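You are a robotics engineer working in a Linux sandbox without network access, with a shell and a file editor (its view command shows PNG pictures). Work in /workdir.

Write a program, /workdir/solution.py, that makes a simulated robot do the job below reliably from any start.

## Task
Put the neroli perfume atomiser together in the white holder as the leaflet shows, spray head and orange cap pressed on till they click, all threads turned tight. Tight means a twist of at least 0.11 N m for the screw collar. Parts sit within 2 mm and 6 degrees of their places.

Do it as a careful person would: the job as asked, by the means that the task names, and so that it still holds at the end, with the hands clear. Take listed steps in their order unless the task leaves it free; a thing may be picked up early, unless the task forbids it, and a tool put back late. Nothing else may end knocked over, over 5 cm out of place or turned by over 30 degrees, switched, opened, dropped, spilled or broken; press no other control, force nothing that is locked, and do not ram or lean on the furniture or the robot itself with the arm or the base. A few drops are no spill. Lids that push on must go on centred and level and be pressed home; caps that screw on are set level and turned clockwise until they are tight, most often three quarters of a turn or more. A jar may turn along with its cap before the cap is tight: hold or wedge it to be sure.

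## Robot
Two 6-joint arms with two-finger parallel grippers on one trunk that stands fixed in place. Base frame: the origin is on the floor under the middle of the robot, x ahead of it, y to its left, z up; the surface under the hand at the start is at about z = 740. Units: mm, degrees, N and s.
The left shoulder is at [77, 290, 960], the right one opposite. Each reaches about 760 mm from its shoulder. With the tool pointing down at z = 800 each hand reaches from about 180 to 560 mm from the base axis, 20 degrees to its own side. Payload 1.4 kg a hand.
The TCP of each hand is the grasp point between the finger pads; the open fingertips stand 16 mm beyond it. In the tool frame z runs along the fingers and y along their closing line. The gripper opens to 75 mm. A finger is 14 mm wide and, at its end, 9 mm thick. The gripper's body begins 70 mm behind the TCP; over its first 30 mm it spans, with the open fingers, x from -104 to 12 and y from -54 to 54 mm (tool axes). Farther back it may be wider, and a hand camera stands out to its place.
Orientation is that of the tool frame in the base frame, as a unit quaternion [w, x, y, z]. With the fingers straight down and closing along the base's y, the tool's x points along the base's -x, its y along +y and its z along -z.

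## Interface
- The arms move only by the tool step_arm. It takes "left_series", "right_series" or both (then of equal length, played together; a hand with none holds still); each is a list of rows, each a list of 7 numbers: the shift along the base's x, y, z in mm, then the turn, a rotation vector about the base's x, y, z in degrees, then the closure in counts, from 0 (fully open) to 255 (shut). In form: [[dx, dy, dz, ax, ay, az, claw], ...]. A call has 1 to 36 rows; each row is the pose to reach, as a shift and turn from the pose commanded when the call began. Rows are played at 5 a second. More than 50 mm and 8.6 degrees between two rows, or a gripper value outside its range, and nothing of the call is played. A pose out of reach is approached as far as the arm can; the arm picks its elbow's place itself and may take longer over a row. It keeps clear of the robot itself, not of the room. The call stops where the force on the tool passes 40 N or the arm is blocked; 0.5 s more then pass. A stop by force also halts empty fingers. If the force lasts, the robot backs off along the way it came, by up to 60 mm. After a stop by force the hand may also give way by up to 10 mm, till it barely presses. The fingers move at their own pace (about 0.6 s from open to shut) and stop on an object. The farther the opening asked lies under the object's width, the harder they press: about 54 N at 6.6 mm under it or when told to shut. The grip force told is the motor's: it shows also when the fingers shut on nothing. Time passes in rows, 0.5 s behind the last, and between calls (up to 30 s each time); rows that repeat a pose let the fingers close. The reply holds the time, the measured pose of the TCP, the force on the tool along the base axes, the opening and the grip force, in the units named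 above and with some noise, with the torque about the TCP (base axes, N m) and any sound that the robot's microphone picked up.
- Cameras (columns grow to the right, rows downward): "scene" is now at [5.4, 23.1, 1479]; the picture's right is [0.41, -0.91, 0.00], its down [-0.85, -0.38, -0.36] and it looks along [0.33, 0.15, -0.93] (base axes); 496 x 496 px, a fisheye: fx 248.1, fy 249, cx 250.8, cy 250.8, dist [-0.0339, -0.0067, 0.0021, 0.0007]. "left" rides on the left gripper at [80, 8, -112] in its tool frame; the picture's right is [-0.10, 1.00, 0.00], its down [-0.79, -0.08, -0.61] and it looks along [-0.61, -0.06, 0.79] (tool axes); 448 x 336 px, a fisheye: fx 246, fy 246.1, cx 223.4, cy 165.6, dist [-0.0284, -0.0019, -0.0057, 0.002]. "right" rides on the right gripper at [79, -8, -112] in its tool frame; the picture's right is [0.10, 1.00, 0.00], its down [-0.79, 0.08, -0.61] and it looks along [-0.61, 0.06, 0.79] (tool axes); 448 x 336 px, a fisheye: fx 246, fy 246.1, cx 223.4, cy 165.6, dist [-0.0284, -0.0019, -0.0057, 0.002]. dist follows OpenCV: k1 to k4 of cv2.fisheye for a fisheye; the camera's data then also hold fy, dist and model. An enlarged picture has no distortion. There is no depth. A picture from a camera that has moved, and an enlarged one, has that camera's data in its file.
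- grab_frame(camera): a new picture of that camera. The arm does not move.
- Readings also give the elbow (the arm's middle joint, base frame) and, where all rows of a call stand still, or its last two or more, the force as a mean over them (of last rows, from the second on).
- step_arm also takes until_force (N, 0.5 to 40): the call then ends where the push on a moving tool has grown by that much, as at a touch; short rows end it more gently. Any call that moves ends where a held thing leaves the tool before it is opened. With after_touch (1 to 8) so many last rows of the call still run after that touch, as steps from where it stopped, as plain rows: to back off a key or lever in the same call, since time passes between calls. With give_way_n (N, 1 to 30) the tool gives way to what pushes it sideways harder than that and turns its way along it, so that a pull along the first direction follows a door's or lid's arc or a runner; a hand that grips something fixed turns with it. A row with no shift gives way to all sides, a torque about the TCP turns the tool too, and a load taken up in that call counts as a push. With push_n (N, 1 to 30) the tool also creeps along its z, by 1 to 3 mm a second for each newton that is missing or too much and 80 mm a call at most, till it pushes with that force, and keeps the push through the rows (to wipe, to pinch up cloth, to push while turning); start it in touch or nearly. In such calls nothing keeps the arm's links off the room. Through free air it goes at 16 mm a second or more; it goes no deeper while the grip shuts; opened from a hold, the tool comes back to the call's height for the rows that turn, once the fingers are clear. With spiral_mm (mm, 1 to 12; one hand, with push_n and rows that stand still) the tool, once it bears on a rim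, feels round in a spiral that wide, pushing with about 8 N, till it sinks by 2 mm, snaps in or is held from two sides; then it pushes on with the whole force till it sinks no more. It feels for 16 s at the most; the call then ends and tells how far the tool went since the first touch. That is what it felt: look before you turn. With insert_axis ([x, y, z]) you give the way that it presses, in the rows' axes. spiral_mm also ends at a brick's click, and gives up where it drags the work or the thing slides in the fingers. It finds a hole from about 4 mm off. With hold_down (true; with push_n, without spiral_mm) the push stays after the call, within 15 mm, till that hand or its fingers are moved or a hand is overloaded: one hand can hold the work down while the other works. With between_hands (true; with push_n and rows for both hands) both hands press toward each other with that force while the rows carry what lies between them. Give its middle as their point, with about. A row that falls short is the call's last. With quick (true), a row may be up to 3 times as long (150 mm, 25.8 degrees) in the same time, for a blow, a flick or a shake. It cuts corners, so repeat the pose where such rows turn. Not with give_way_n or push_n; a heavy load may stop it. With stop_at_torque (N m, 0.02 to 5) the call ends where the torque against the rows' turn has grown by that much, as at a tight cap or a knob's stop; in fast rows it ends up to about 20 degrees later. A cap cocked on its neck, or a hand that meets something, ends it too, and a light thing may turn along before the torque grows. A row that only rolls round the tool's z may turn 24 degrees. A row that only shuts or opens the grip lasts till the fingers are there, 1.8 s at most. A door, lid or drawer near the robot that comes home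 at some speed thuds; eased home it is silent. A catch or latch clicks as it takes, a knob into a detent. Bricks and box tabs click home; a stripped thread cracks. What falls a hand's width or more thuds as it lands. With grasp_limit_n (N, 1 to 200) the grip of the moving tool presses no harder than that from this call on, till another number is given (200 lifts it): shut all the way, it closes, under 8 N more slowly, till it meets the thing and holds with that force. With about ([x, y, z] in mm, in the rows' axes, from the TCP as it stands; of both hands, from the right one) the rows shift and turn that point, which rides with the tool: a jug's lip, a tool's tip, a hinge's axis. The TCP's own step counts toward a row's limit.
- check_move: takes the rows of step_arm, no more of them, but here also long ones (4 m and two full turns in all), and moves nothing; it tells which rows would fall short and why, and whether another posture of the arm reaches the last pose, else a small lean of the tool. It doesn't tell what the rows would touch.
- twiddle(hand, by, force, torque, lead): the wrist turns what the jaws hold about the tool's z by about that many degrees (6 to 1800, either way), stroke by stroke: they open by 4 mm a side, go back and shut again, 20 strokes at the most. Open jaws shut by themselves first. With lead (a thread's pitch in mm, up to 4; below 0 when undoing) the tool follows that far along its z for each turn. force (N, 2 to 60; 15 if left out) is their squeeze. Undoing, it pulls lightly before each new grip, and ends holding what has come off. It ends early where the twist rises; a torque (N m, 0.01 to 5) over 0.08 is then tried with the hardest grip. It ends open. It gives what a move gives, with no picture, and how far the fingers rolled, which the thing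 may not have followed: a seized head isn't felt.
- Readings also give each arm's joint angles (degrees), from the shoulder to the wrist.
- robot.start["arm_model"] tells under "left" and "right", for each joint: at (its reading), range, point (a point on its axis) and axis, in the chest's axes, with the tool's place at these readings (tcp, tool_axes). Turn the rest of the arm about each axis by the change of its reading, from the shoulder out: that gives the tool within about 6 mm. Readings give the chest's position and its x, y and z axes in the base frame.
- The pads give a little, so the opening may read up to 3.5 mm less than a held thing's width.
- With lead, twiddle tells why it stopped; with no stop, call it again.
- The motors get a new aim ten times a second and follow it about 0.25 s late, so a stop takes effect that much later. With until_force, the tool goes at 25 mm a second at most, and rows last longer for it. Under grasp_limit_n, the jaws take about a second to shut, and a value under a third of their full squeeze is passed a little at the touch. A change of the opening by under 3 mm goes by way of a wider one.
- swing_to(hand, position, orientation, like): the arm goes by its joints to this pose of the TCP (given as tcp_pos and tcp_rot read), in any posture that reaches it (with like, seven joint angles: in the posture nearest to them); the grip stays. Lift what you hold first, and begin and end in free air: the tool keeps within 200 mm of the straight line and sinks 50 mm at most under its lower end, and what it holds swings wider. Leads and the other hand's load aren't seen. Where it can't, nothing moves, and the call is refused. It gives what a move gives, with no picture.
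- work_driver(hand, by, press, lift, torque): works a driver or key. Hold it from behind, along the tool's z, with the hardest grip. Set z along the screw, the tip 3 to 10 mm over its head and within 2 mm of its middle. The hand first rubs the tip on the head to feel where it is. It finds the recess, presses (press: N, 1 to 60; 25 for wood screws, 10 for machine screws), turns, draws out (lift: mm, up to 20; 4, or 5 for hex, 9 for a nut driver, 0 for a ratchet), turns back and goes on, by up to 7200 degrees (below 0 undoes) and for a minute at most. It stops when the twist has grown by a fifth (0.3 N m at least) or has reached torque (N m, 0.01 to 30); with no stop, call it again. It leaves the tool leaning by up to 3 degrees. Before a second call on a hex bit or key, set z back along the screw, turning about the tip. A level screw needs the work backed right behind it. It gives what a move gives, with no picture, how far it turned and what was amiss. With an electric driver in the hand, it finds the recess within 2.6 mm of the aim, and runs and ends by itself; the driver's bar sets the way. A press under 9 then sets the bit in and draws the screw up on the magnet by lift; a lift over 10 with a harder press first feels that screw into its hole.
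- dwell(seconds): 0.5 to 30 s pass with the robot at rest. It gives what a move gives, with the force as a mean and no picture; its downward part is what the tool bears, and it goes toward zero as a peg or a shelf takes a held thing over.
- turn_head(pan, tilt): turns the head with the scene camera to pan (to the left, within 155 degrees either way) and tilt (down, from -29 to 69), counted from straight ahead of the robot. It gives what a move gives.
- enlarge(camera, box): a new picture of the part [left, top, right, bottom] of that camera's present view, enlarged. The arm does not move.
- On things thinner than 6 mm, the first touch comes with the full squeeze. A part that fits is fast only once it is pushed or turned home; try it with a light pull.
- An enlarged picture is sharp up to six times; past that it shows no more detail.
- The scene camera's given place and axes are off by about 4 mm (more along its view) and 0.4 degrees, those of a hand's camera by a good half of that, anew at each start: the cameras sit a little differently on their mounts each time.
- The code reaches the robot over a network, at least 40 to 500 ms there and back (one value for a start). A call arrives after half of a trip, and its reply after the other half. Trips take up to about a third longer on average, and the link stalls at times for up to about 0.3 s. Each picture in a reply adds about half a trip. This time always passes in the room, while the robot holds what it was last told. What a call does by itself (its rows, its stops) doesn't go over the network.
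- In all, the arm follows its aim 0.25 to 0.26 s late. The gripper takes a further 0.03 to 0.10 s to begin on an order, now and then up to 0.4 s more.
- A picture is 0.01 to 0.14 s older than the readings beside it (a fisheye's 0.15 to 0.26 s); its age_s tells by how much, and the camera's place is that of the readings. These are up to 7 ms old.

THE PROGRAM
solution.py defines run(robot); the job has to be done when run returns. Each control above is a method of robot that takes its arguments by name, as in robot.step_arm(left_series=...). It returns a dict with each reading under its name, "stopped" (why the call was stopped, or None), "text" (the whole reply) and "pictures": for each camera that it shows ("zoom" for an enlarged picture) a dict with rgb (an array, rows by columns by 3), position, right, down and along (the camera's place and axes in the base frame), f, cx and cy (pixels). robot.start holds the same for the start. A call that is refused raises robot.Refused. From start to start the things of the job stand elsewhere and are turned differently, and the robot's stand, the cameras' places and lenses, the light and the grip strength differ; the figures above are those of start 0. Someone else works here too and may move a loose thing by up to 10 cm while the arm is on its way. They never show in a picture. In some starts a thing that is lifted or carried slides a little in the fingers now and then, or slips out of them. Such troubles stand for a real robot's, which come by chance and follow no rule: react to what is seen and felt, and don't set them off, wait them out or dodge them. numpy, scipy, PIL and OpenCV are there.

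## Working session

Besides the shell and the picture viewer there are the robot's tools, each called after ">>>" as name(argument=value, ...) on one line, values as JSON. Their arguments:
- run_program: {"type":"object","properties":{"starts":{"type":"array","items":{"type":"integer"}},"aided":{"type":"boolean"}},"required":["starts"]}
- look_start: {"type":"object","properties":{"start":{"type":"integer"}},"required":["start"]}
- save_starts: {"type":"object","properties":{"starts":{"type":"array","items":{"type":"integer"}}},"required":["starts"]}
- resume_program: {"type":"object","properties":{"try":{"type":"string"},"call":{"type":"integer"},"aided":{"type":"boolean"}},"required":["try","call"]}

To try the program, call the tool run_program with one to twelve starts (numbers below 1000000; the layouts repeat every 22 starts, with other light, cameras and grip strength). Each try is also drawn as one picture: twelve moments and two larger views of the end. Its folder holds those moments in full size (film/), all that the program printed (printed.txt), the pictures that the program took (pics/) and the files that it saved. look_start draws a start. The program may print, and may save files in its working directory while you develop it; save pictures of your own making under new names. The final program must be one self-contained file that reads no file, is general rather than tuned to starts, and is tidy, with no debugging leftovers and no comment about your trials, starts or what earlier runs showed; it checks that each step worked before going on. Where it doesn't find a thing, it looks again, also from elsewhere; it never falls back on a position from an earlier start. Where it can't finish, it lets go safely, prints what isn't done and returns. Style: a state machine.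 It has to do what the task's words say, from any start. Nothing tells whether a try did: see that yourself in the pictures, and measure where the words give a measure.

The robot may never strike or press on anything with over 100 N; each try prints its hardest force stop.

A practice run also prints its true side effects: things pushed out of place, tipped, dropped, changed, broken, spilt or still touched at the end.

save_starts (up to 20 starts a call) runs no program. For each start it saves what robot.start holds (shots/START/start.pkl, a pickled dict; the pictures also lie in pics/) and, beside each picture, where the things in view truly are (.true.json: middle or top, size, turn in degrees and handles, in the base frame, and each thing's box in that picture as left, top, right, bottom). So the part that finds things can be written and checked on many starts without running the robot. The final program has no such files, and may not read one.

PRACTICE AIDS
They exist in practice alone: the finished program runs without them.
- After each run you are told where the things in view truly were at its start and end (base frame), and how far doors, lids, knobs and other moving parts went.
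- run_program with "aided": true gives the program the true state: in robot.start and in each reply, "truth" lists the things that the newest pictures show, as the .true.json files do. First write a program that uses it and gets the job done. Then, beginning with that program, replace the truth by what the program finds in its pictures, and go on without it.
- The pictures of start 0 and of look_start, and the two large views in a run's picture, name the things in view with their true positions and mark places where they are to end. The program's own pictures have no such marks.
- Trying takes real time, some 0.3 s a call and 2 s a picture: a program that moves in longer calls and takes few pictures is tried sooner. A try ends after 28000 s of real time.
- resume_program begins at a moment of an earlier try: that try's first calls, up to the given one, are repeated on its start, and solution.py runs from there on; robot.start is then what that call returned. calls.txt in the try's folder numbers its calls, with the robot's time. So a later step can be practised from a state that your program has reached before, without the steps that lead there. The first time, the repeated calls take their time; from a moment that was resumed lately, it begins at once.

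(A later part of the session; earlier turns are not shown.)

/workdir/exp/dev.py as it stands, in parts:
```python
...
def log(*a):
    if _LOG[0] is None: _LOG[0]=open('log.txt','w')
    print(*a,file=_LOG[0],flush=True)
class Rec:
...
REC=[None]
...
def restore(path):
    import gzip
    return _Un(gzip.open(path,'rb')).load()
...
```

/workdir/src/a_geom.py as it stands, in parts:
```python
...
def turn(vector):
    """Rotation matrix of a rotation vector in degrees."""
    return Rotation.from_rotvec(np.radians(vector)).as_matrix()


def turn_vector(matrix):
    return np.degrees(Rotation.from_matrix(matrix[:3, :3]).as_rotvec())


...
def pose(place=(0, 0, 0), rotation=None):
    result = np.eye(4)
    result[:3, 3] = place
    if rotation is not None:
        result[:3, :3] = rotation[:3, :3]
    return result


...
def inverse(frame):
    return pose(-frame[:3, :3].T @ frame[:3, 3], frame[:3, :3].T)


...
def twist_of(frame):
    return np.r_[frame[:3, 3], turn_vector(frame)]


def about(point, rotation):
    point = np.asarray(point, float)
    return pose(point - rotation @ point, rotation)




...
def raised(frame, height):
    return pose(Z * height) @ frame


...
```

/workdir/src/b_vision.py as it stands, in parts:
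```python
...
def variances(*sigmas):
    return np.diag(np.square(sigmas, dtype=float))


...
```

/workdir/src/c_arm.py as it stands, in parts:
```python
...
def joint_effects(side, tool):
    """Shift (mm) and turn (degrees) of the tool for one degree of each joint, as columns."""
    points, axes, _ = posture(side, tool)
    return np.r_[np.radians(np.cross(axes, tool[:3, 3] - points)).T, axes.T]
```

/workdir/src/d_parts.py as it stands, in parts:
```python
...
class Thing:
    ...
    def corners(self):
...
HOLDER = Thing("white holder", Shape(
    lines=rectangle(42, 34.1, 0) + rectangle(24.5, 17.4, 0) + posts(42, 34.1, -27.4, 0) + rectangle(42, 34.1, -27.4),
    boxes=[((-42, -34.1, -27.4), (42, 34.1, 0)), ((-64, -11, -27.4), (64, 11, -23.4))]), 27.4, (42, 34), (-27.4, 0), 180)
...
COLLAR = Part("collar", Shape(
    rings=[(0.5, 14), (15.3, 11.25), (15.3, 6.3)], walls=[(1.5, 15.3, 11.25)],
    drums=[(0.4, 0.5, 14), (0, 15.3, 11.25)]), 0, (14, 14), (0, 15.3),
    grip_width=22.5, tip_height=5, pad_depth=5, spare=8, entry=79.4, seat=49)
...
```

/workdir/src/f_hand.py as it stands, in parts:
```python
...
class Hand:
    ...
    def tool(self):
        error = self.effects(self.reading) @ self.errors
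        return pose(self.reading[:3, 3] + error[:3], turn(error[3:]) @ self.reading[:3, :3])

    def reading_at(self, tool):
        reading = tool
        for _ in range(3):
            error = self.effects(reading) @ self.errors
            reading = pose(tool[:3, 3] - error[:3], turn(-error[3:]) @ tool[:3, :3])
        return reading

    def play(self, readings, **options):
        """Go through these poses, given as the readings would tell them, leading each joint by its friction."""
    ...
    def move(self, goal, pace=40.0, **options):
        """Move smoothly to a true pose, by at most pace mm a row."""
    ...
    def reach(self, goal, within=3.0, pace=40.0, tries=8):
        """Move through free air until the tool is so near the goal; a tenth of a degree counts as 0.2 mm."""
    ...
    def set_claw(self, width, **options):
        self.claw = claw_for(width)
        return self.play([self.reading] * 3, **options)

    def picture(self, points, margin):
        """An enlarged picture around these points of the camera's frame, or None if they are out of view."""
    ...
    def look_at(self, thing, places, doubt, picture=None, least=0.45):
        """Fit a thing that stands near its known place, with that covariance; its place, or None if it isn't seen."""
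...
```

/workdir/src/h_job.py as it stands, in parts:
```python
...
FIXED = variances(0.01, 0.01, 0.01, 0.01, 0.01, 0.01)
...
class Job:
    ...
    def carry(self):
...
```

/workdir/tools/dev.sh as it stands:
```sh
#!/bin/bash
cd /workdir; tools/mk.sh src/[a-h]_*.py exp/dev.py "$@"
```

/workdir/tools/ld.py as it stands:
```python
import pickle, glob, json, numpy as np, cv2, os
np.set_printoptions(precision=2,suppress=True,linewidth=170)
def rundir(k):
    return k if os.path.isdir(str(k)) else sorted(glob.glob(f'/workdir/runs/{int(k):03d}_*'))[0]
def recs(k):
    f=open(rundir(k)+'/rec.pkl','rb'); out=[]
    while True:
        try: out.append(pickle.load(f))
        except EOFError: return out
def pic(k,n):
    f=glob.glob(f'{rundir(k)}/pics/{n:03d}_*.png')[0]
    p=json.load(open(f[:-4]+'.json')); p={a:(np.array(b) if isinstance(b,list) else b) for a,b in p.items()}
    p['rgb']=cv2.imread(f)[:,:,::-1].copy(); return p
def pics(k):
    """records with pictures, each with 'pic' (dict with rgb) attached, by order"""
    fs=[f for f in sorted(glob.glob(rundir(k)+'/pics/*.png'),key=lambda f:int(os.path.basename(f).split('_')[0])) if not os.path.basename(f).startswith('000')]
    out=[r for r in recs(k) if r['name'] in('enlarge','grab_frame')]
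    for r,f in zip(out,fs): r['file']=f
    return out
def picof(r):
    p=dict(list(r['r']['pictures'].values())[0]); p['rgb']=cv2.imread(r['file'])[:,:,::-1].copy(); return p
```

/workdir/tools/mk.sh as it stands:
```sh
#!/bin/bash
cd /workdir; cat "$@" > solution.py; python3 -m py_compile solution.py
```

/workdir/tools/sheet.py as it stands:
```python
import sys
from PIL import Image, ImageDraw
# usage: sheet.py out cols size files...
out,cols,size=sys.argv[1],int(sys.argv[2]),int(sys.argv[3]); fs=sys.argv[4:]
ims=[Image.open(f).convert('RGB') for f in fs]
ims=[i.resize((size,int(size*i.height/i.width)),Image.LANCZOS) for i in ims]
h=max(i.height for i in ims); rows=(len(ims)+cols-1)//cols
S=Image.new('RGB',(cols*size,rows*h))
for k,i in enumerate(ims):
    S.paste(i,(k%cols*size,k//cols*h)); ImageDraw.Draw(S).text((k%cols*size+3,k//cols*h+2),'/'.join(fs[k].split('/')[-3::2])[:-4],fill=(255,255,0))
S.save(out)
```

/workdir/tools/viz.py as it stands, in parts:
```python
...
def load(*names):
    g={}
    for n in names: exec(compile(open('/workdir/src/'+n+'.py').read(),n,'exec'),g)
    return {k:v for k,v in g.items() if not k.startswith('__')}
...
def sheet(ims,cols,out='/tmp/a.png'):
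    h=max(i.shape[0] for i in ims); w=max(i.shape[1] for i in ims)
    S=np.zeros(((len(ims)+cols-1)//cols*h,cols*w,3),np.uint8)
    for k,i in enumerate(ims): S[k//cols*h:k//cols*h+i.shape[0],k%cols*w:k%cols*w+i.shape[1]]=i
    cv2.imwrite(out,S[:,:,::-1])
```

```bash
cd /workdir && cat > tools/lg.sh <<'E'
#!/bin/bash
# lg.sh run [from] [to] : compact log
d=$(ls -d /workdir/runs/$1* | head -1)
awk -v a=${2:-0} -v b=${3:-99999} '{ if ($1 ~ /^[0-9]+$/) n=$1; else if ($1=="==") n=$2; if (n>=a && n<=b) print }' $d/log.txt | sed -E "s/np.float64\(([-0-9.]{1,6})[0-9]*\)/\1/g; s/ +/ /g; s/\[ /[/g; s/ \]/]/g; s/'until_force'/uf/; s/; the commanded pose is now the measured one//; s/([0-9]\.[0-9]{2})[0-9]+/\1/g"
E
chmod +x tools/lg.sh; tools/lg.sh 010 | grep -v ' [rl] [0-9]*x' ; tools/lg.sh 010 136 146;  ls runs/010_start3/ov_* | wc -l; tools/py tools/sheet.py /tmp/a.png 6 330 $(ls runs/010_start3/ov_*.jpg | tail -24)
```

```text
== 0 survey
== 9 plan
plan (3.62, 'right', 15, -57.0, 315.24)
== 9 approach
mount True [-0.7 -0.6 0.1 -0.1 -0. 0.2]
 12 fit white holder s=0.87 n=390 d=[4.9 -6.9 -0.3 -0.1 -0.2 -1.2] sig=[16.1 15.6 10.7 1.9 2. 2.1] f=492 dist=249
 14 fit flask s=0.62 n=397 d=[5.4 -3.7 -1.2 0.3 -0.4 0.7] sig=[8.3 8.4 1.9 0.7 0.8 8.] f=657 dist=272
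seen [417.7 -214.4 740.] -146.22 err [-9.3 0.2 1.9 0.4 0.1 1.2]
 17 fit flask s=0.64 n=542 d=[0.2 2. -0.2 0. -0.1 -0.6] sig=[2.8 2.9 1.4 0.4 0.4 2.1] f=725 dist=219
seen [418.2 -215.2 740.] -146.70 err [-9.7 1.4 2. 0.4 0. 1.3]
== 18 grasp
at grasp [-1.8 0.1 0.8 0.1 0.1 0.]
 28 fit flask s=0.63 n=501 d=[0.2 -1.5 0.4 -0.4 -0.2 -0.] sig=[1.3 4.2 3. 4. 1.2 1.2] f=574 dist=170
== 30 carry
 34 fit flask s=0.71 n=503 d=[-0.1 -1.3 1. -0.1 0.1 -0.1] sig=[1.3 4.2 3. 4. 1.2 1.2] f=568 dist=169
 35 fit white holder s=0.85 n=475 d=[0.5 -1.3 1.5 -0.1 -0. -0.3] sig=[1.9 1.8 1.6 0.4 0.4 0.5] f=594 dist=181
off [-2. -0.4 -14.3 -0.1 0.4 0.] grip [14.2 0. 47.4 -0. -165. -0.] [17.7 -0.1 43.2]
 42 fit flask s=0.66 n=499 d=[0. -0.2 0.4 0.1 0. -0.1] sig=[1.3 4.1 3. 4. 1.2 1.2] f=560 dist=168
 43 fit white holder s=0.85 n=503 d=[1.4 1.3 0. 0. 0.1 0.1] sig=[0.9 0.8 0.9 0.3 0.4 0.3] f=593 dist=173
off [-3.4 -1.8 -7.2 0.2 -0.2 0.1] grip [14.2 0. 47.4 -0. -165. -0.] [17.8 -0.1 42.8]
== 47 insert
inserted True [0.1 -0.4 -20.3 -0. -0. -179.9]
 57 fit flask s=0.68 n=400 d=[0. -0.5 -0.4 -0.7 -0. 0.] sig=[1.3 4.1 3. 4. 1.2 1.2] f=560 dist=167
== 57 release
 61 fit white holder s=0.87 n=488 d=[-0.5 -1.2 0.5 -0.1 0.1 -0.2] sig=[1.6 1.5 1.3 0.4 0.4 0.4] f=765 dist=236
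 62 fit flask s=0.69 n=444 d=[-0.8 -0.6 -0.8 -0.7 -0. 0.2] sig=[1. 1. 3. 1. 1.1 1.] f=831 dist=255
placed [-0.8 -0.6 -21.1 -0.7 -0. 0.2]
== 62 plan
plan (2.39, 'right', 29, 11.99, 357.24)
== 62 approach
 65 fit pump s=0.68 n=77 d=[-4.5 -9.5 -0.2 -0.1 0.1 0.] sig=[8.4 8.5 1.8 0.5 0.5 8.] f=553 dist=197
seen [529.2 -176.4 822.] -95.99 err [-8.5 0.1 1.4 0.1 -0.2 1.5]
 67 fit pump s=0.56 n=147 d=[0.4 0.6 0.3 0. 0. 0.] sig=[3.2 3.4 1.5 0.5 0.5 2.] f=630 dist=163
seen [529.3 -176.6 822.] -95.99 err [-8.8 0.6 1.4 0. -0.2 1.5]
== 67 grasp
at grasp [0.1 -1.1 0.1 0. 0.2 0.]
 74 fit pump s=0.67 n=131 d=[-0.8 0.8 0.3 -1.4 -0.5 0.] sig=[1.3 2.8 2.9 3.8 1.7 1.2] f=677 dist=148
== 78 carry
 80 fit pump s=0.56 n=130 d=[-0.2 0.3 -0.2 -0.5 -0.2 0.] sig=[1.2 2.8 2.9 3.8 1.7 1.2] f=666 dist=149
 81 fit white holder s=0.92 n=120 d=[-0.7 -0. -1. 0. 0.1 -0.2] sig=[2.1 2.1 1.7 0.5 0.5 0.4] f=676 dist=255
off [-11.2 0. -14.1 0.1 0.4 -0.4] grip [7.3 0. 17.6 -0. -151. -0.] [7.4 0.7 17.8]
 84 fit pump s=0.62 n=131 d=[0. -0.1 0.1 -0.4 -0.3 0.] sig=[1.3 2.8 2.9 3.8 1.7 1.2] f=670 dist=149
 85 fit white holder s=0.90 n=168 d=[1.1 1.2 0.4 0.1 -0.1 0.1] sig=[0.9 0.8 1. 0.3 0.4 0.3] f=688 dist=248
off [-4.4 -0.6 -6.9 0.2 0.4 0.1] grip [7.3 0. 17.6 -0. -151. -0.] [7.5 0.7 17.7]
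== 86 insert
inserted True [3.9 -3.6 58.3 0.8 -1.1 -156.]
 107 fit pump s=0.65 n=74 d=[0.4 0.1 0.1 -1.3 -0.8 -0.] sig=[1.3 2.8 2.9 3.8 1.7 1.2] f=666 dist=149
== 107 release
 111 fit white holder s=0.82 n=411 d=[-0.2 -0.5 0.1 0.1 0.1 -0.1] sig=[1.5 1.6 1.3 0.4 0.4 0.4] f=599 dist=207
 112 fit pump s=0.76 n=108 d=[-0.1 0.1 2.1 -0.1 -0.2 0.] sig=[1. 1. 3. 1. 1. 1.] f=694 dist=167
placed [-0.1 0.1 60.3 -0.1 -0.2 -0.]
== 112 plan
plan (1.78, 'right', 8, 4.0, 357.24)
== 112 approach
 115 fit collar s=0.47 n=280 d=[-3.6 -9.4 0.3 -0. -0. 2.1] sig=[8.3 8.2 1.6 0.5 0.4 8.] f=1154 dist=273
seen [276.5 -348.1 740.] -53.93 err [-7.8 -0.2 -0.6 0.6 -0.4 1.6]
 118 fit collar s=0.84 n=518 d=[-0.5 -1. 3.1 -0.1 0. -0.] sig=[2.9 2.6 1.5 0.4 0.4 2.] f=1305 dist=167
seen [276.2 -348.2 740.1] -53.93 err [-7. 0.1 -3. 0.6 -0.5 1.7]
== 119 grasp
at grasp [0. 0.5 1.1 -0.1 -0.3 -0.1]
 125 fit collar s=0.90 n=351 d=[0.1 -0.4 0.4 -0.4 -0. -0.] sig=[1.7 2.4 3. 3.4 2.4 1.2] f=1332 dist=151
== 126 carry
 129 fit collar s=0.80 n=351 d=[0.1 0.1 -0.2 0. -0. 0.] sig=[1.6 2.4 3. 3.4 2.4 1.2] f=1332 dist=150
 130 fit white holder s=0.77 n=490 d=[-0.2 1.6 -0.2 0.1 0. 0.1] sig=[1.5 1.6 1.4 0.4 0.4 0.3] f=661 dist=229
off [-5.5 -1.1 -13.5 -0. -0.4 0.1] grip [2.8 0. 18.7 -0. -172. -0.] [1.9 -0.3 16.5]
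 133 fit collar s=0.81 n=351 d=[0. 0. -0. -0. -0. 0.] sig=[1.6 2.4 3. 3.4 2.4 1.2] f=1332 dist=151
 134 fit white holder s=0.79 n=512 d=[0.1 -0.1 0. -0. 0. 0.] sig=[0.7 0.7 0.7 0.3 0.3 0.2] f=679 dist=225
off [-0.6 0.1 -7.3 0. 0.4 0.2] grip [2.8 0. 18.7 -0. -172. -0.] [1.9 -0.3 16.5]
== 136 insert
inserted True [-0.5 0.1 58.7 -0.1 -0.1 -106.]
 146 fit collar s=0.84 n=334 d=[-0.1 -0.1 0.1 -0.3 0.2 0.] sig=[1.6 2.4 3. 3.4 2.4 1.2] f=1332 dist=151
== 146 release
 136 r 1x[-0.6 0.1 -0.8 0.2 0.1 -0.4 255.] -> [420.7 -313.6 867.1] F[-0.1 0.2 1.3] T[0.01, 0.03, 0.0] w22.6 g26.3
== 136 insert
 137 r 2x[-1.4 -0.3 -8.9 -0. 0.7 -0.1 255.] {uf: 10.0} -> [418.5 -314.4 859.7] F[0.7 0. 0.3] T[0.02, -0.01, -0.05] w22.6 g25.8
 138 r 2x[-0. 0.8 -7.4 0.1 -0. -0.1 255.] {uf: 10.0} -> [418.1 -313.8 853.6] F[-0.1 0.1 0.] T[0.0, -0.01, -0.03] w22.6 g26.5
 139 r 2x[0.6 -0.1 -5.7 -0.1 -0.1 -0.1 255.] {uf: 10.0} -> [417.7 -313.5 848.9] F[-0.5 -0.2 1.2] T[-0.03, 0.03, 0.02] w22.6 g26.6
 140 r 2x[0.6 -0.7 -5.1 -0. -0.2 -0.2 255.] {uf: 10.0} -> [417.3 -314.8 846.4] F[-0.5 -0.3 3.8] T[-0.02, 0.04, -0.06] w22.6 g26.5
 141 r 2x[2.1 0.8 -4.5 0.1 -0.3 0.5 255.] {uf: 10.0} -> [418.3 -313.4 843.4] F[-0.4 -0.8 2.] T[-0.01, 0.04, -0.02] w22.6 g26.8
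 142 r 2x[1.4 -1.3 -4.2 0.1 -0.3 -0.3 255.] {uf: 10.0} -> [418.6 -315.1 843.] F[-0.1 0.3 8.3] T[0.02, -0.02, 0.03] w22.6 g26.2
 143 r 2x[2. 1.4 -3.7 0.1 -0.3 0.1 255.] {uf: 10.0} -> [418.7 -313.8 842.7] F[-2.4 -0.8 8.8] T[0.02, 0.0, 0.0] w22.6 g26.4
 144 r 2x[1.9 -0.6 -3.7 0. -0.5 -0.1 255.] {uf: 10.0} -> [419.1 -313.9 842.5] F[-2.6 0.2 11.3] T[0.02, 0.0, 0.03] w22.6 g26.2
 145 r 2x[1.5 -0.3 -3.7 0.1 -0.2 -0.1 255.] {uf: 10.0} -> [419.5 -314.2 842.4] F[-1.8 0.1 13.2] T[-0.01, 0.03, 0.05] w22.6 g26.3
inserted True [-0.5 0.1 58.7 -0.1 -0.1 -106.]
 146 fit collar s=0.84 n=334 d=[-0.1 -0.1 0.1 -0.3 0.2 0.] sig=[1.6 2.4 3. 3.4 2.4 1.2] f=1332 dist=151
== 146 release
29
```

View /tmp/a.png

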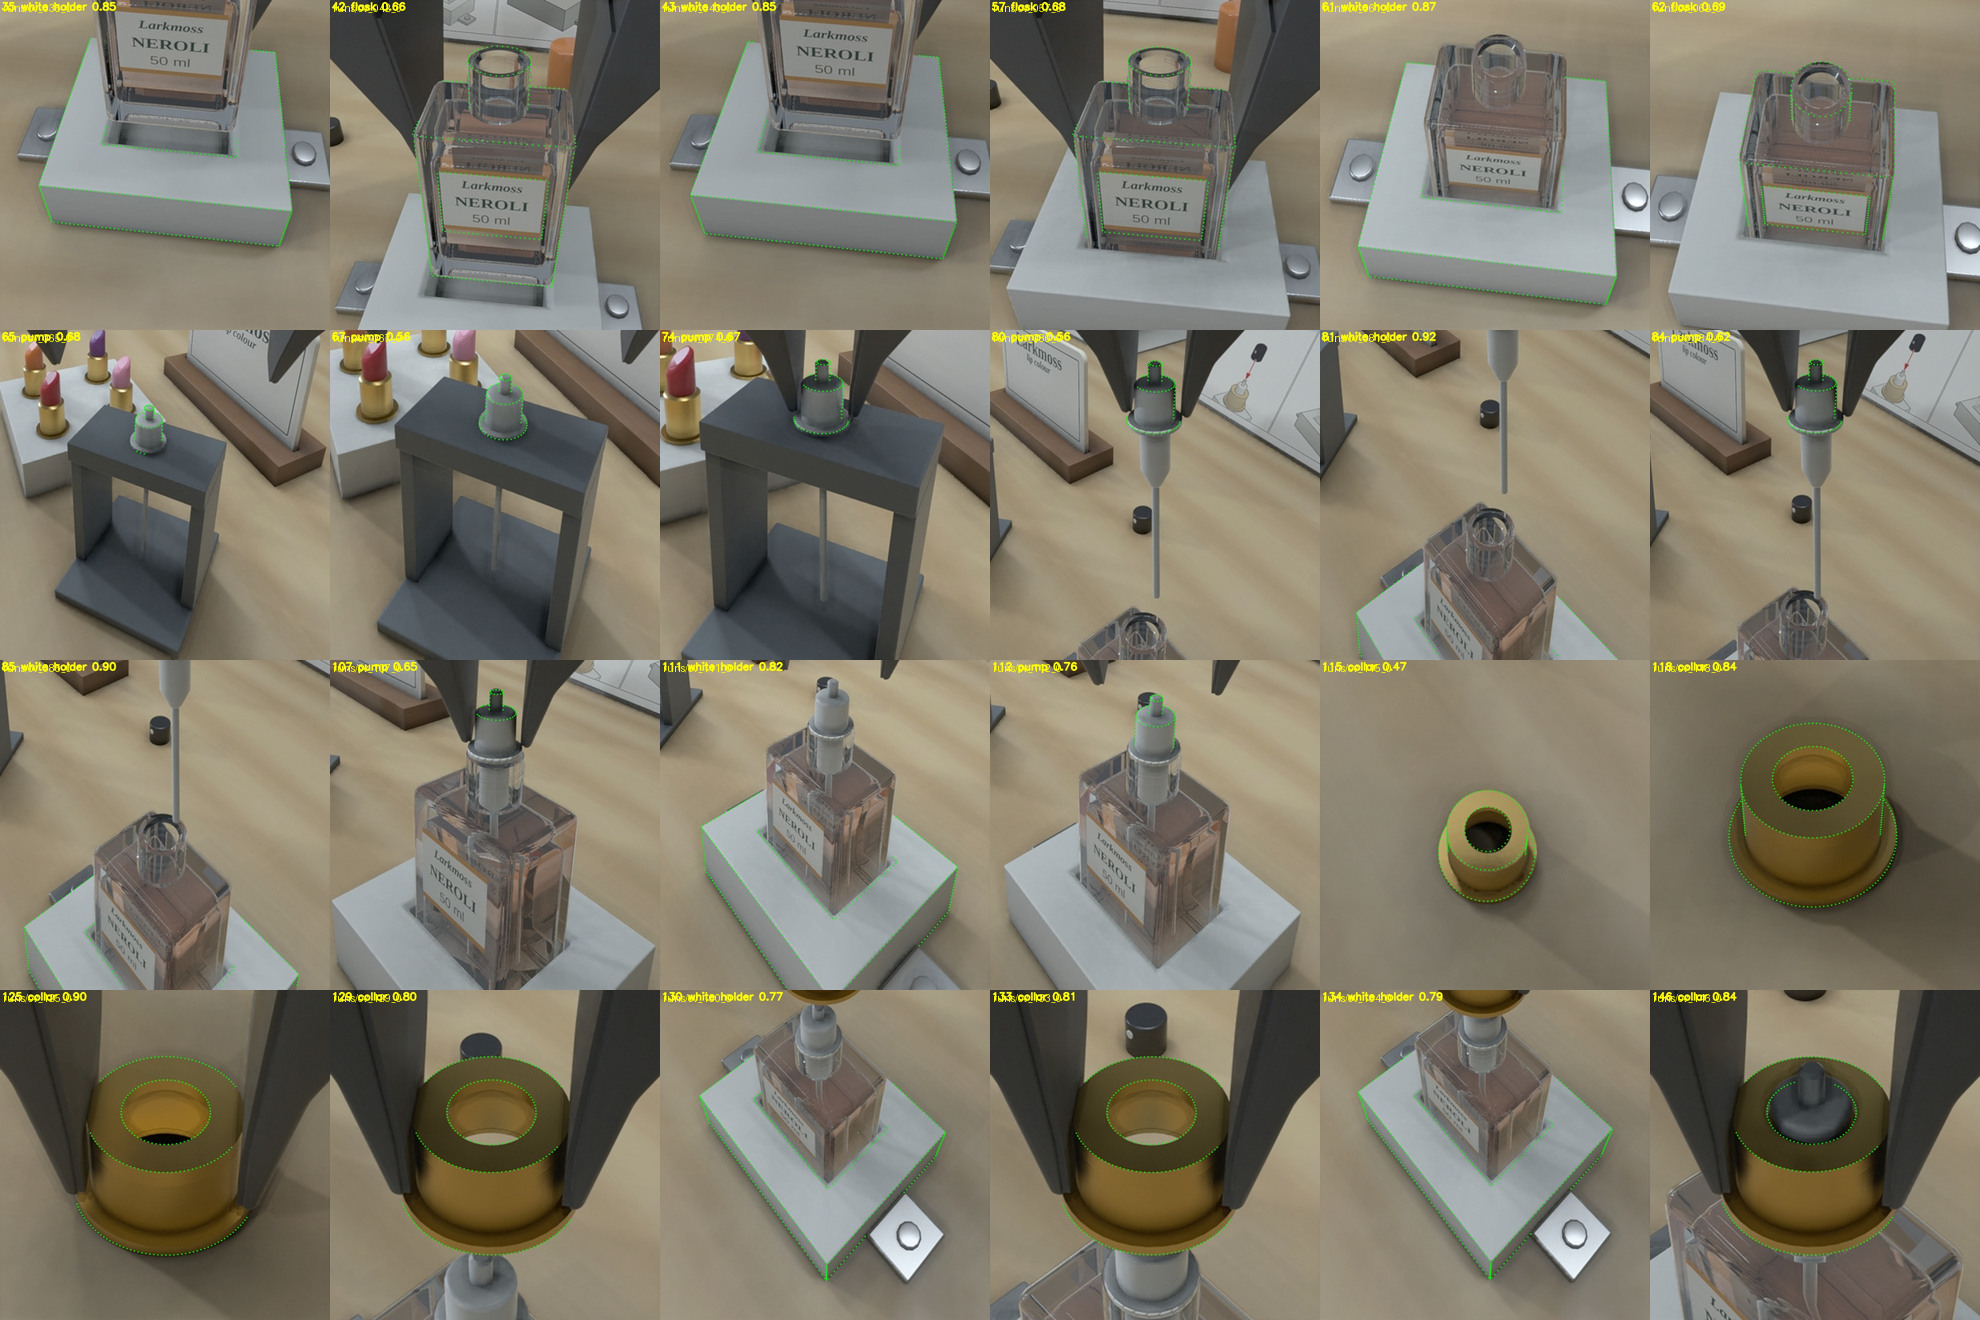

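```bash
cd /workdir
cat > exp/r2.py <<'E'
def run(robot):
    REC[0]=robot=Rec(robot); robot.n=146
    job=restore('/workdir/runs/010_start3/ck_146_release.pk'); hand=job.hand
    try:
        axis=(hand.tool@hand.grip)[:3,3]
        hand.move(raised(hand.tool,4))
        hand.held=None
        for stroke in range(7):
            if stroke:
                hand.set_claw(32)
                hand.move(about(axis,turn(Z*60))@hand.tool); hand.reach(about(axis,turn(Z*45))@base,within=1)
                hand.set_claw(0,grasp_limit_n=30)
            else: base=hand.tool
            log('stroke',stroke)
            for k in range(3 if not stroke else 6):
                t=hand.tool
                r=hand.play([hand.reading_at(about(axis,turn(-Z*a))@t) for a in (5,10,15,20)],push_n=4,insert_axis=[0,0,-1])
            P=hand.picture(carry(inverse(hand.tool@hand.mount),carry(pose(axis),COLLAR.corners())),25)
            job.places[COLLAR]=pose(axis)
            hand.look_at(HOLDER,job.places,FIXED)
            log(twist_of(inverse(job.places[HOLDER])@hand.look_at(COLLAR,job.places,variances(1,1,5,1,1,1),picture=P,least=0)), robot.truth['screw collar'])
    except Exception: print(traceback.format_exc()[-900:])
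E
tools/dev.sh exp/r2.py
```

```text
(no output)
```

>>> resume_program(try="010_start3", call=146, aided=true)

```text
start 3: the program ran to its end; ended at 175 s after 1 calls; force stops 0; side effects: none; picture: runs/011_start3/film.png
truly, at the start (base frame, mm): neroli flask middle [424.0, -215.0, 780.0], turned -147.0 degrees; screw collar middle [286.0, -346.0, 748.0], turned -56.0 degrees; spray head middle [573.0, -306.0, 747.0], turned -136.0 degrees; perfume overcap middle [516.0, -464.0, 761.0], turned 152.0 degrees; pump holder middle [537.0, -181.0, 781.0], turned -96.0 degrees; red lipstick refill middle [588.0, -99.0, 779.0], turned -135.0 degrees; leaflet middle [676.0, -549.0, 873.0], turned -141.0 degrees; orange lipstick refill middle [622.0, -65.0, 779.0], turned -135.0 degrees; pink lipstick refill middle [622.0, -133.0, 779.0], turned -135.0 degrees; refill holder middle [622.0, -99.0, 754.0], turned -135.0 degrees; supply carton middle [198.0, -813.0, 785.0], turned -131.0 degrees; purple lipstick refill middle [656.0, -99.0, 779.0], turned -135.0 degrees
truly, at the end (base frame, mm): neroli flask middle [420.0, -315.0, 788.0], turned -135.0 degrees; spray pump middle [351.0, -303.0, 745.0], turned -75.0 degrees; screw collar middle [275.0, -346.0, 748.0], turned -62.0 degrees; perfume overcap middle [516.0, -464.0, 761.0], turned 152.0 degrees; pump holder middle [533.0, -180.0, 781.0], turned -95.0 degrees; pink lipstick refill middle [622.0, -133.0, 779.0], turned -135.0 degrees; red lipstick refill middle [588.0, -99.0, 779.0], turned -135.0 degrees; cream header sign middle [686.0, -205.0, 795.0], turned -135.0 degrees; slotted sign holder middle [686.0, -205.0, 749.0], turned -135.0 degrees; refill holder middle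 [622.0, -99.0, 754.0], turned -135.0 degrees; purple lipstick refill middle [656.0, -99.0, 779.0], turned -135.0 degrees; orange lipstick refill middle [622.0, -65.0, 779.0], turned -135.0 degrees; leaflet middle [676.0, -549.0, 873.0], turned -141.0 degrees
Traceback (most recent call last):
  File "solution.py", line 1176, in run
    hand.move(raised(hand.tool,4))
    ~~~~~~~~~^^^^^^^^^^^^^^^^^^^^^
  File "solution.py", line 752, in move
    reply = self.play(readings[:24], **options)
  File "solution.py", line 740, in play
    raise Slipped(f"the {self.held.name} slipped in the fingers")
<run_path>.Slipped: the collar slipped in the fingers
```

```bash
cd /workdir && ls runs/011_start3 runs/011_start3/film; cat runs/011_start3/calls.txt | cut -c1-150 | head -20; head -c 1500 runs/010_start3/calls.txt; tools/lg.sh 010 74 111 | grep ' [rl] [0-9]*x'
```

```text
runs/011_start3:
calls.txt
film
film.png
log.txt
pics
printed.txt
rec.pkl
solution.py

runs/011_start3/film:
00_0s.png
01_15s.png
02_31s.png
03_43s.png
04_55s.png
05_73s.png
06_87s.png
07_105s.png
08_118s.png
09_133s.png
10_159s.png
11_175s.png
1 2.5 s swing_to
2 3.9 s swing_to
3 6.1 s turn_head
4 6.1 s enlarge
5 7.8 s turn_head
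6 7.9 s enlarge
7 9.5 s turn_head
8 9.6 s enlarge
9 14.7 s turn_head
10 20.1 s step_arm
11 20.1 s enlarge
12 20.7 s enlarge
13 23.0 s step_arm
14 23.1 s enlarge
15 25.4 s step_arm
16 26.2 s step_arm
17 26.3 s enlarge
18 28.1 s step_arm
19 30.1 s step_arm
20 31.3 s step_arm
1 2.5 s swing_to
2 3.9 s swing_to
3 6.1 s turn_head
4 6.2 s enlarge
5 7.8 s turn_head
6 7.9 s enlarge
7 9.6 s turn_head
8 9.7 s enlarge
9 14.7 s turn_head
10 20.2 s step_arm
11 20.3 s enlarge
12 20.9 s enlarge
13 23.1 s step_arm
14 23.2 s enlarge
15 25.6 s step_arm
16 26.4 s step_arm
17 26.5 s enlarge
18 28.3 s step_arm
19 30.3 s step_arm
20 31.5 s step_arm
21 32.7 s step_arm
22 34.0 s step_arm
23 35.2 s step_arm
24 36.4 s step_arm
25 37.6 s step_arm
26 38.5 s step_arm
27 40.5 s step_arm
28 40.6 s enlarge
29 42.6 s step_arm
30 43.6 s step_arm
31 45.0 s step_arm
32 46.4 s step_arm
33 47.2 s step_arm
34 47.3 s enlarge
35 48.2 s enlarge
36 49.5 s step_arm
37 50.3 s step_arm
38 51.1 s step_arm
39 52.0 s step_arm
40 52.8 s step_arm
41 53.6 s step_arm
42 53.7 s enlarge
43 54.5 s enlarge
44 55.8 s step_arm
45 56.6 s step_arm
46 57.5 s step_arm
47 58.3 s step_arm
48 59.7 s step_arm
49 60.7 s step_arm
50 61.7 s step_arm
51 62.8 s step_arm
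52 63.8 s step_arm
53 64.8 s step_arm
54 65.8 s step_arm
55 66.9 s step_arm
56 67.9 s step_arm
57 68.0 s enlarge
58 70.9 s step_arm
59 73.7 s step_arm
60 74.8 s step_arm
61 74.9 s enlarge
62 75.6 s enlarge
63 79.0 s step_arm
64 82.2 s step_arm
65 82.3 s enlarge
66 83.7 s step_arm
67 83.8 s enlarge
68 88.1 s step_arm
69 89.4 s step_arm
70 90.6 s step_arm
71 91.8 s step_arm
72 92.6 s step_arm
73 94.4 s step_arm
74 94.5 s enlarge
75 96.3 s step_arm
76 97.9 s step_arm
77 99.6 s step_arm
78 101.2 s step_arm
79 103.8 s step_arm
80 103.9 s enlarge
81 104.3  75 r 4x[3.9 1.1 20.1 0.3 -1. 0. 255.] -> [538.9 -178.5 849.6] F[0.1 0.4 -1.1] T[0.05, -0.01, 0.0] w14.3 g28.6
 76 r 5x[0.5 0.2 21.3 0. -0. 0. 255.] -> [539.1 -178.2 872.] F[-0.4 -0.8 -0.9] T[-0.01, -0.01, -0.03] w14.3 g28.7
 77 r 5x[0.2 0.2 22.4 0. -0. 0. 255.] -> [539.8 -178.1 894.6] F[0.4 0. -0.5] T[0.02, -0.01, -0.01] w14.3 g28.1
 78 r 5x[0.6 0.3 22.6 0. -0.1 0. 255.] -> [540.2 -177.9 917.6] F[-0.7 -1.4 -0.9] T[0.04, -0.01, 0.02] w14.3 g28.6
 79 r 8x[-121.9 -138.5 10.9 0.2 -1.2 -14.6 255.] -> [420.5 -315.8 932.5] F[0.1 -0.7 0.1] T[-0.03, 0.03, 0.03] w14.3 g28.5
 82 r 2x[-2. 0.3 -9.3 0.3 -0.4 -0.4 255.] -> [417.6 -316.7 923.1] F[0.5 0.2 0.2] T[0.01, 0.01, -0.03] w14.3 g28.3
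 83 r 1x[1.6 2.1 -2.1 -0. 0.3 0.2 255.] -> [418.2 -315. 922.6] F[0.1 -0.7 0.2] T[-0.03, 0.0, 0.02] w14.3 g28.4
 86 r 1x[-2.2 0.8 -5.6 0.1 -0.1 0.2 255.] -> [417.8 -314.2 918.4] F[-0.1 0.1 0.] T[-0.03, 0.01, -0.01] w14.3 g28.4
 87 r 2x[-0.1 -0.6 -5.8 0.1 0.1 0.1 255.] {uf: 10.0} -> [416.5 -314.8 913.] F[0.5 -0.3 0.5] T[0.01, 0.02, -0.02] w14.3 g28.7
 88 r 2x[1.5 1. -4.9 -0.1 -0.4 -0.2 255.] {uf: 10.0} -> [418.5 -314.1 906.8] F[-1.1 0.1 -0.4] T[-0.03, 0.0, 0.0] w14.3 g28.5
 89 r 2x[-0.1 -1.1 -6.2 0. 0. 0.2 255.] {uf: 10.0} -> [418.6 -314.3 902.1] F[0.8 -0.8 -0.5] T[0.0, 0.05, 0.01] w14.3 g28.6
 90 r 2x[-0. -0.1 -4.7 0.1 0. 0.2 255.] {uf: 10.0} -> [418.5 -314.4 897.3] F[0. 0.2 1.] T[0.04, -0.01, 0.01] w14.3 g29.1
 91 r 2x[-0. 0. -4.8 0.1 -0. 0.2 255.] {uf: 10.0} -> [418.6 -312. 891.4] F[-1.1 0.3 -0.8] T[0.01, 0.04, 0.03] w14.3 g28.5
 92 r 2x[-0.1 -2.1 -5.9 -0.3 0. -0.3 255.] {uf: 10.0} -> [419.7 -314.9 886.3] F[0.2 -0.1 1.1] T[0.02, 0.02, -0.02] w14.3 g28.6
 93 r 2x[0. 1.1 -5.1 -0.2 0. -0.2 255.] {uf: 10.0} -> [417.8 -314.7 881.2] F[-0.5 -0.1 0.7] T[-0.01, -0.04, 0.01] w14.3 g28.0
 94 r 2x[-0. -0.3 -5.1 0.2 -0. -0.1 255.] {uf: 10.0} -> [418.6 -315.3 876.3] F[0.4 -0.4 -0.3] T[-0.01, -0.06, 0.02] w14.3 g28.3
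 95 r 2x[0. 0.6 -4.9 0.1 -0. 0.1 255.] {uf: 10.0} -> [418.3 -315.3 871.2] F[-0.6 -0.7 -0.1] T[-0.04, 0.02, 0.03] w14.3 g28.9
 96 r 2x[-0. 0.2 -5.1 -0.3 0. 0.1 255.] {uf: 10.0} -> [418.7 -315.2 867.3] F[-0.6 -0.3 0.4] T[0.02, -0.01, 0.02] w14.3 g28.8
 97 r 2x[-0.1 0.4 -4.4 0. 0.1 0. 255.] {uf: 10.0} -> [419.6 -314.8 861.4] F[-0.4 -0.6 -0.6] T[-0.01, -0.01, -0.02] w14.3 g28.6
 98 r 2x[-0. -0.2 -5.9 0.1 0. -0.1 255.] {uf: 10.0} -> [419.4 -314.5 856.2] F[0.2 0.3 0.7] T[0.01, 0.01, 0.0] w14.3 g28.7
 99 r 2x[-0.4 -0.5 -5.3 -0.1 0.1 -0.1 255.] {uf: 10.0} -> [419.3 -315.5 849.9] F[-0.7 0.3 -0.2] T[0.01, -0.02, 0.06] w14.3 g28.5
 100 r 2x[-0.1 0.4 -6.3 -0.1 0. 0.3 255.] {uf: 10.0} -> [420.4 -315. 845.6] F[-0.3 0. 2.1] T[-0.01, 0.09, 0.02] w14.3 g28.3
 101 r 2x[-0.8 0. -4.9 0. 0.1 0.1 255.] {uf: 10.0} -> [421.1 -315.5 845.5] F[-0.3 -0.4 3.6] T[-0.01, 0.06, -0.01] w14.3 g28.5
 102 r 2x[-2. 0.4 -3.7 0. 0.6 -0.2 255.] {uf: 10.0} -> [422.4 -313.9 844.8] F[-2.2 -0.5 6.8] T[0.04, 0.06, 0.0] w14.3 g28.3
 103 r 2x[-3.4 -1.7 -3.9 -0.1 1. -0.3 255.] {uf: 10.0} -> [422.9 -315.2 844.9] F[-2.5 0.1 7.6] T[0.02, 0.02, 0.03] w14.3 g28.4
 104 r 2x[-4. 0.6 -4. -0.1 1.3 0.1 255.] {uf: 10.0} -> [423. -313.5 844.3] F[-3.4 -0.2 8.6] T[0.07, -0.03, 0.0] w14.3 g28.2
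 105 r 2x[-3.8 -2. -3.3 -0.2 1.1 -0.3 255.] {uf: 10.0} -> [423.1 -316.4 844.4] F[-3.2 -0.5 9.5] T[0.11, 0.0, 0.01] w14.3 g28.2
 106 r 2x[-3.1 1.9 -3.2 0.1 0.4 0.5 255.] {uf: 10.0} -> [423.3 -314.7 844.] F[-3.4 -0.6 12.3] T[0.04, -0.01, 0.01] w14.3 g28.2
 108 r 3x[0. 0. 0. 0. 0. 0. 152.] -> [415.5 -314.4 829.8] F[-0.8 1.1 4.3] T[-0.03, 0.0, 0.03] w30.6 g0.0
 109 r 4x[-0.5 0.1 38.1 0. 0.2 0. 152.] -> [396.9 -314.4 854.3] F[0.2 0.1 -0.4] T[0.05, -0.01, 0.02] w30.6 g0.0
 110 r 3x[17.4 -0. 13.5 0.1 -3.2 0.1 152.] -> [414.3 -315.3 868.3] F[-0.3 0.1 0.1] T[-0.02, -0.01, 0.01] w30.6 g0.1
```

```bash
cd /workdir
cat > tools/fits.py <<'E'
from cal import *
import pickle
class U(pickle.Unpickler):
    def __init__(s,f,g): super().__init__(f); s.g=g
    def persistent_load(s,p): return eval(p,s.g)
def fits(k,g=None):
    f=open(rundir(k)+'/fits.pkl','rb'); out=[]
    while True:
        try: out.append(U(f,g or G).load())
        except EOFError: return out
E
tools/py - <<'E'
from fits import *
F={f['n']:f for f in fits(10)}
ims=[]
for n,b in ((74,(150,10,300,160)),(80,(150,10,300,160)),(107,(150,20,300,170)),(112,(150,20,300,170)),(125,(50,50,400,400)),(129,(50,50,400,400))):
    im=(255*(F[n]['pic']['rgb'][::-1,::-1]/255.)**.55).astype(np.uint8)[b[1]:b[3],b[0]:b[2]]
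    ims.append(cv2.resize(im,(500,500),interpolation=cv2.INTER_CUBIC))
sheet(ims,3)
E
```

```text
(no output)
```

View /tmp/a.png

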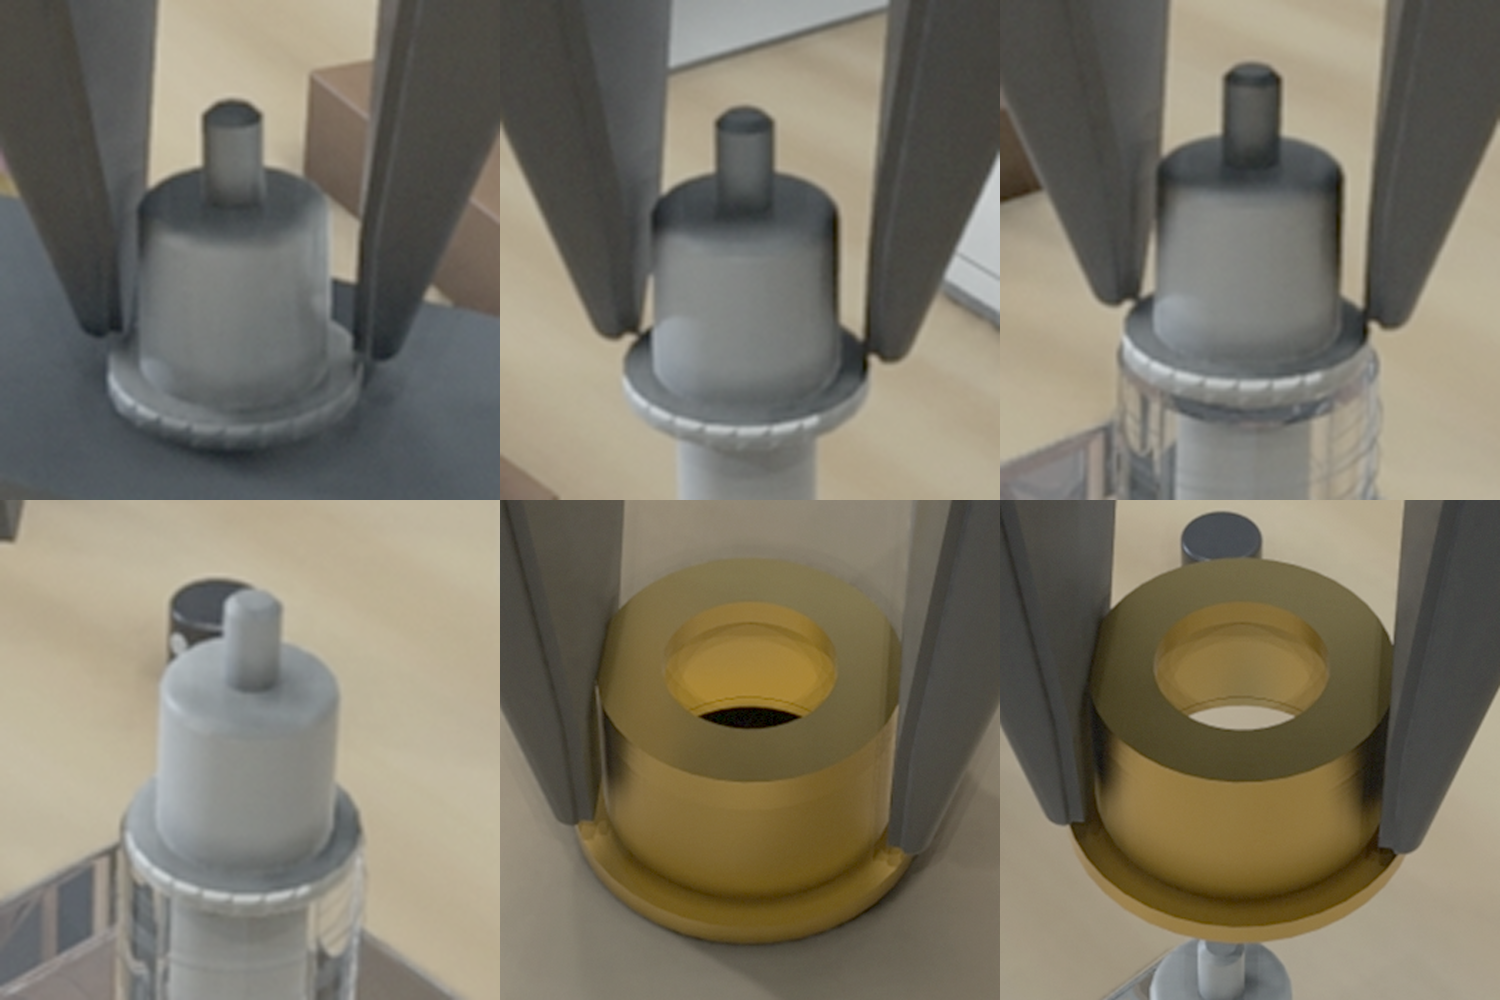

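```bash
cd /workdir && cat > /tmp/k.py <<'E'
from cal import *; from base import Rq
np.set_printoptions(precision=2,suppress=True,linewidth=200)
def data(k,side):
    cmd=None; out=[]
    for r in recs(k):
        R=r['r']
        if side+'_tcp_pos' not in R: continue
        m=pose(R[side+'_tcp_pos'],Rq(R[side+'_tcp_rot']))
        if r['name']=='swing_to' and r['kw']['hand']==side: cmd=pose(r['kw']['position'],Rq(r['kw']['orientation'])); last=m
        if r['name']=='step_arm' and side+'_series' in r['kw'] and cmd is not None:
            w=np.array(r['kw'][side+'_series'][-1]); cmd=pose(cmd[:3,3]+w[:3],turn(w[3:6])@cmd[:3,:3])
            if R['stopped']: cmd=m; continue
            J=joint_effects(side,m); Ji=np.linalg.inv(J)
            d=lambda a,b: Ji@np.r_[a[:3,3]-b[:3,3],turn_vector(a[:3,:3]@b[:3,:3].T)]
            F=np.array(R[side+'_contact_force']); T=np.array(R[side+'_torque'])
            tau=-(np.degrees(J[:3]).T@F/1000+J[3:].T@T)
            out.append((r['n'],d(cmd,m),tau,d(m,last),F,T)); last=m
    return out
if __name__=='__main__':
    D=data(10,'right'); L=np.array([d[1] for d in D]); T=np.array([d[2] for d in D]); M=np.array([d[3] for d in D]); F=np.array([d[4] for d in D])
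    for j in range(6):
        A=np.c_[L[:,j],np.ones(len(L))]; c=np.linalg.lstsq(A,T[:,j],rcond=None)[0]
        fr=(np.linalg.norm(F,axis=1)<2.5)
        up=fr&(M[:,j]>.4); dn=fr&(M[:,j]<-.4)
        print(j,'K Nm/deg %.3f (%.0f/rad) off %.2f res %.2f'%(c[0],np.degrees(c[0]),c[1],(A@c-T[:,j]).std()),'lag up %.2f+-%.2f dn %.2f+-%.2f'%(L[up,j].mean(),L[up,j].std(),L[dn,j].mean(),L[dn,j].std()))
    for d in D:
        if d[0] in(53,54,55,56,104,105,106,143,144,145): print(d[0],d[1],d[2],d[4],d[5])
E
tools/py /tmp/k.py; cp /tmp/k.py tools/lagdata.py
```

```text
0 K Nm/deg 0.039 (2/rad) off 0.02 res 0.18 lag up 0.10+-0.27 dn -0.27+-0.13
1 K Nm/deg 1.176 (67/rad) off -0.06 res 0.58 lag up 0.25+-0.22 dn -0.37+-0.34
2 K Nm/deg 0.968 (55/rad) off -0.08 res 0.43 lag up 0.18+-0.28 dn -0.26+-0.24
3 K Nm/deg 0.099 (6/rad) off -0.05 res 0.23 lag up 0.14+-0.24 dn -0.26+-0.32
4 K Nm/deg 0.058 (3/rad) off -0.01 res 0.08 lag up 0.06+-0.25 dn -0.11+-0.14
5 K Nm/deg 0.008 (0/rad) off 0.01 res 0.04 lag up -0.04+-0.28 dn -0.15+-0.21
53 [-0.14  0.62 -0.11 -0.41 -0.33  0.07] [ 0.21  0.69  0.34 -0.11 -0.1   0.05] [-0.2 -0.6  2.4] [0.01 0.11 0.01]
54 [-0.13  1.05  0.29 -1.33 -0.44 -0.03] [-0.02  0.69  0.03 -0.36 -0.03  0.08] [-1.2  0.1  2.9] [-0.03  0.12  0.01]
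55 [-0.16  1.55  0.57 -2.26 -0.43 -0.05] [ 0.06  2.56  1.6  -0.09 -0.05  0.07] [ 0.4 -0.2  8.1] [0.01 0.32 0.01]
56 [-0.14  2.02  0.83 -3.12 -0.43  0.1 ] [ 0.01  2.81  1.21 -0.54 -0.02  0.05] [-1.4  0.2  9.8] [ 0.01  0.36 -0.06]
104 [-0.04  2.05  0.76  1.71  0.74 -0.16] [ 0.12  2.59  1.3   0.06  0.01 -0.02] [-3.4 -0.2  8.6] [ 0.07 -0.03  0.  ]
105 [ 0.    2.07  1.51  1.46  0.56 -0.32] [ 0.22  2.89  1.6   0.13 -0.01 -0.02] [-3.2 -0.5  9.5] [0.11 0.   0.01]
106 [ 0.04  2.15  1.91  1.59  0.57 -0.51] [ 0.26  3.84  2.37  0.37 -0.08  0.02] [-3.4 -0.6 12.3] [ 0.04 -0.01  0.01]
143 [ 0.17  1.62  1.3  -3.75 -0.06  0.29] [ 0.32  2.7   1.08 -0.68 -0.13  0.04] [-2.4 -0.8  8.8] [0.02 0.   0.  ]
144 [ 0.06  2.06  1.51 -4.63 -0.12  0.3 ] [-0.07  3.53  1.55 -0.75  0.04  0.03] [-2.6  0.2 11.3] [0.02 0.   0.03]
145 [ 0.05  2.51  1.72 -5.41 -0.19  0.16] [-0.06  4.24  2.22 -0.59  0.    0.06] [-1.8  0.1 13.2] [-0.01  0.03  0.05]
```

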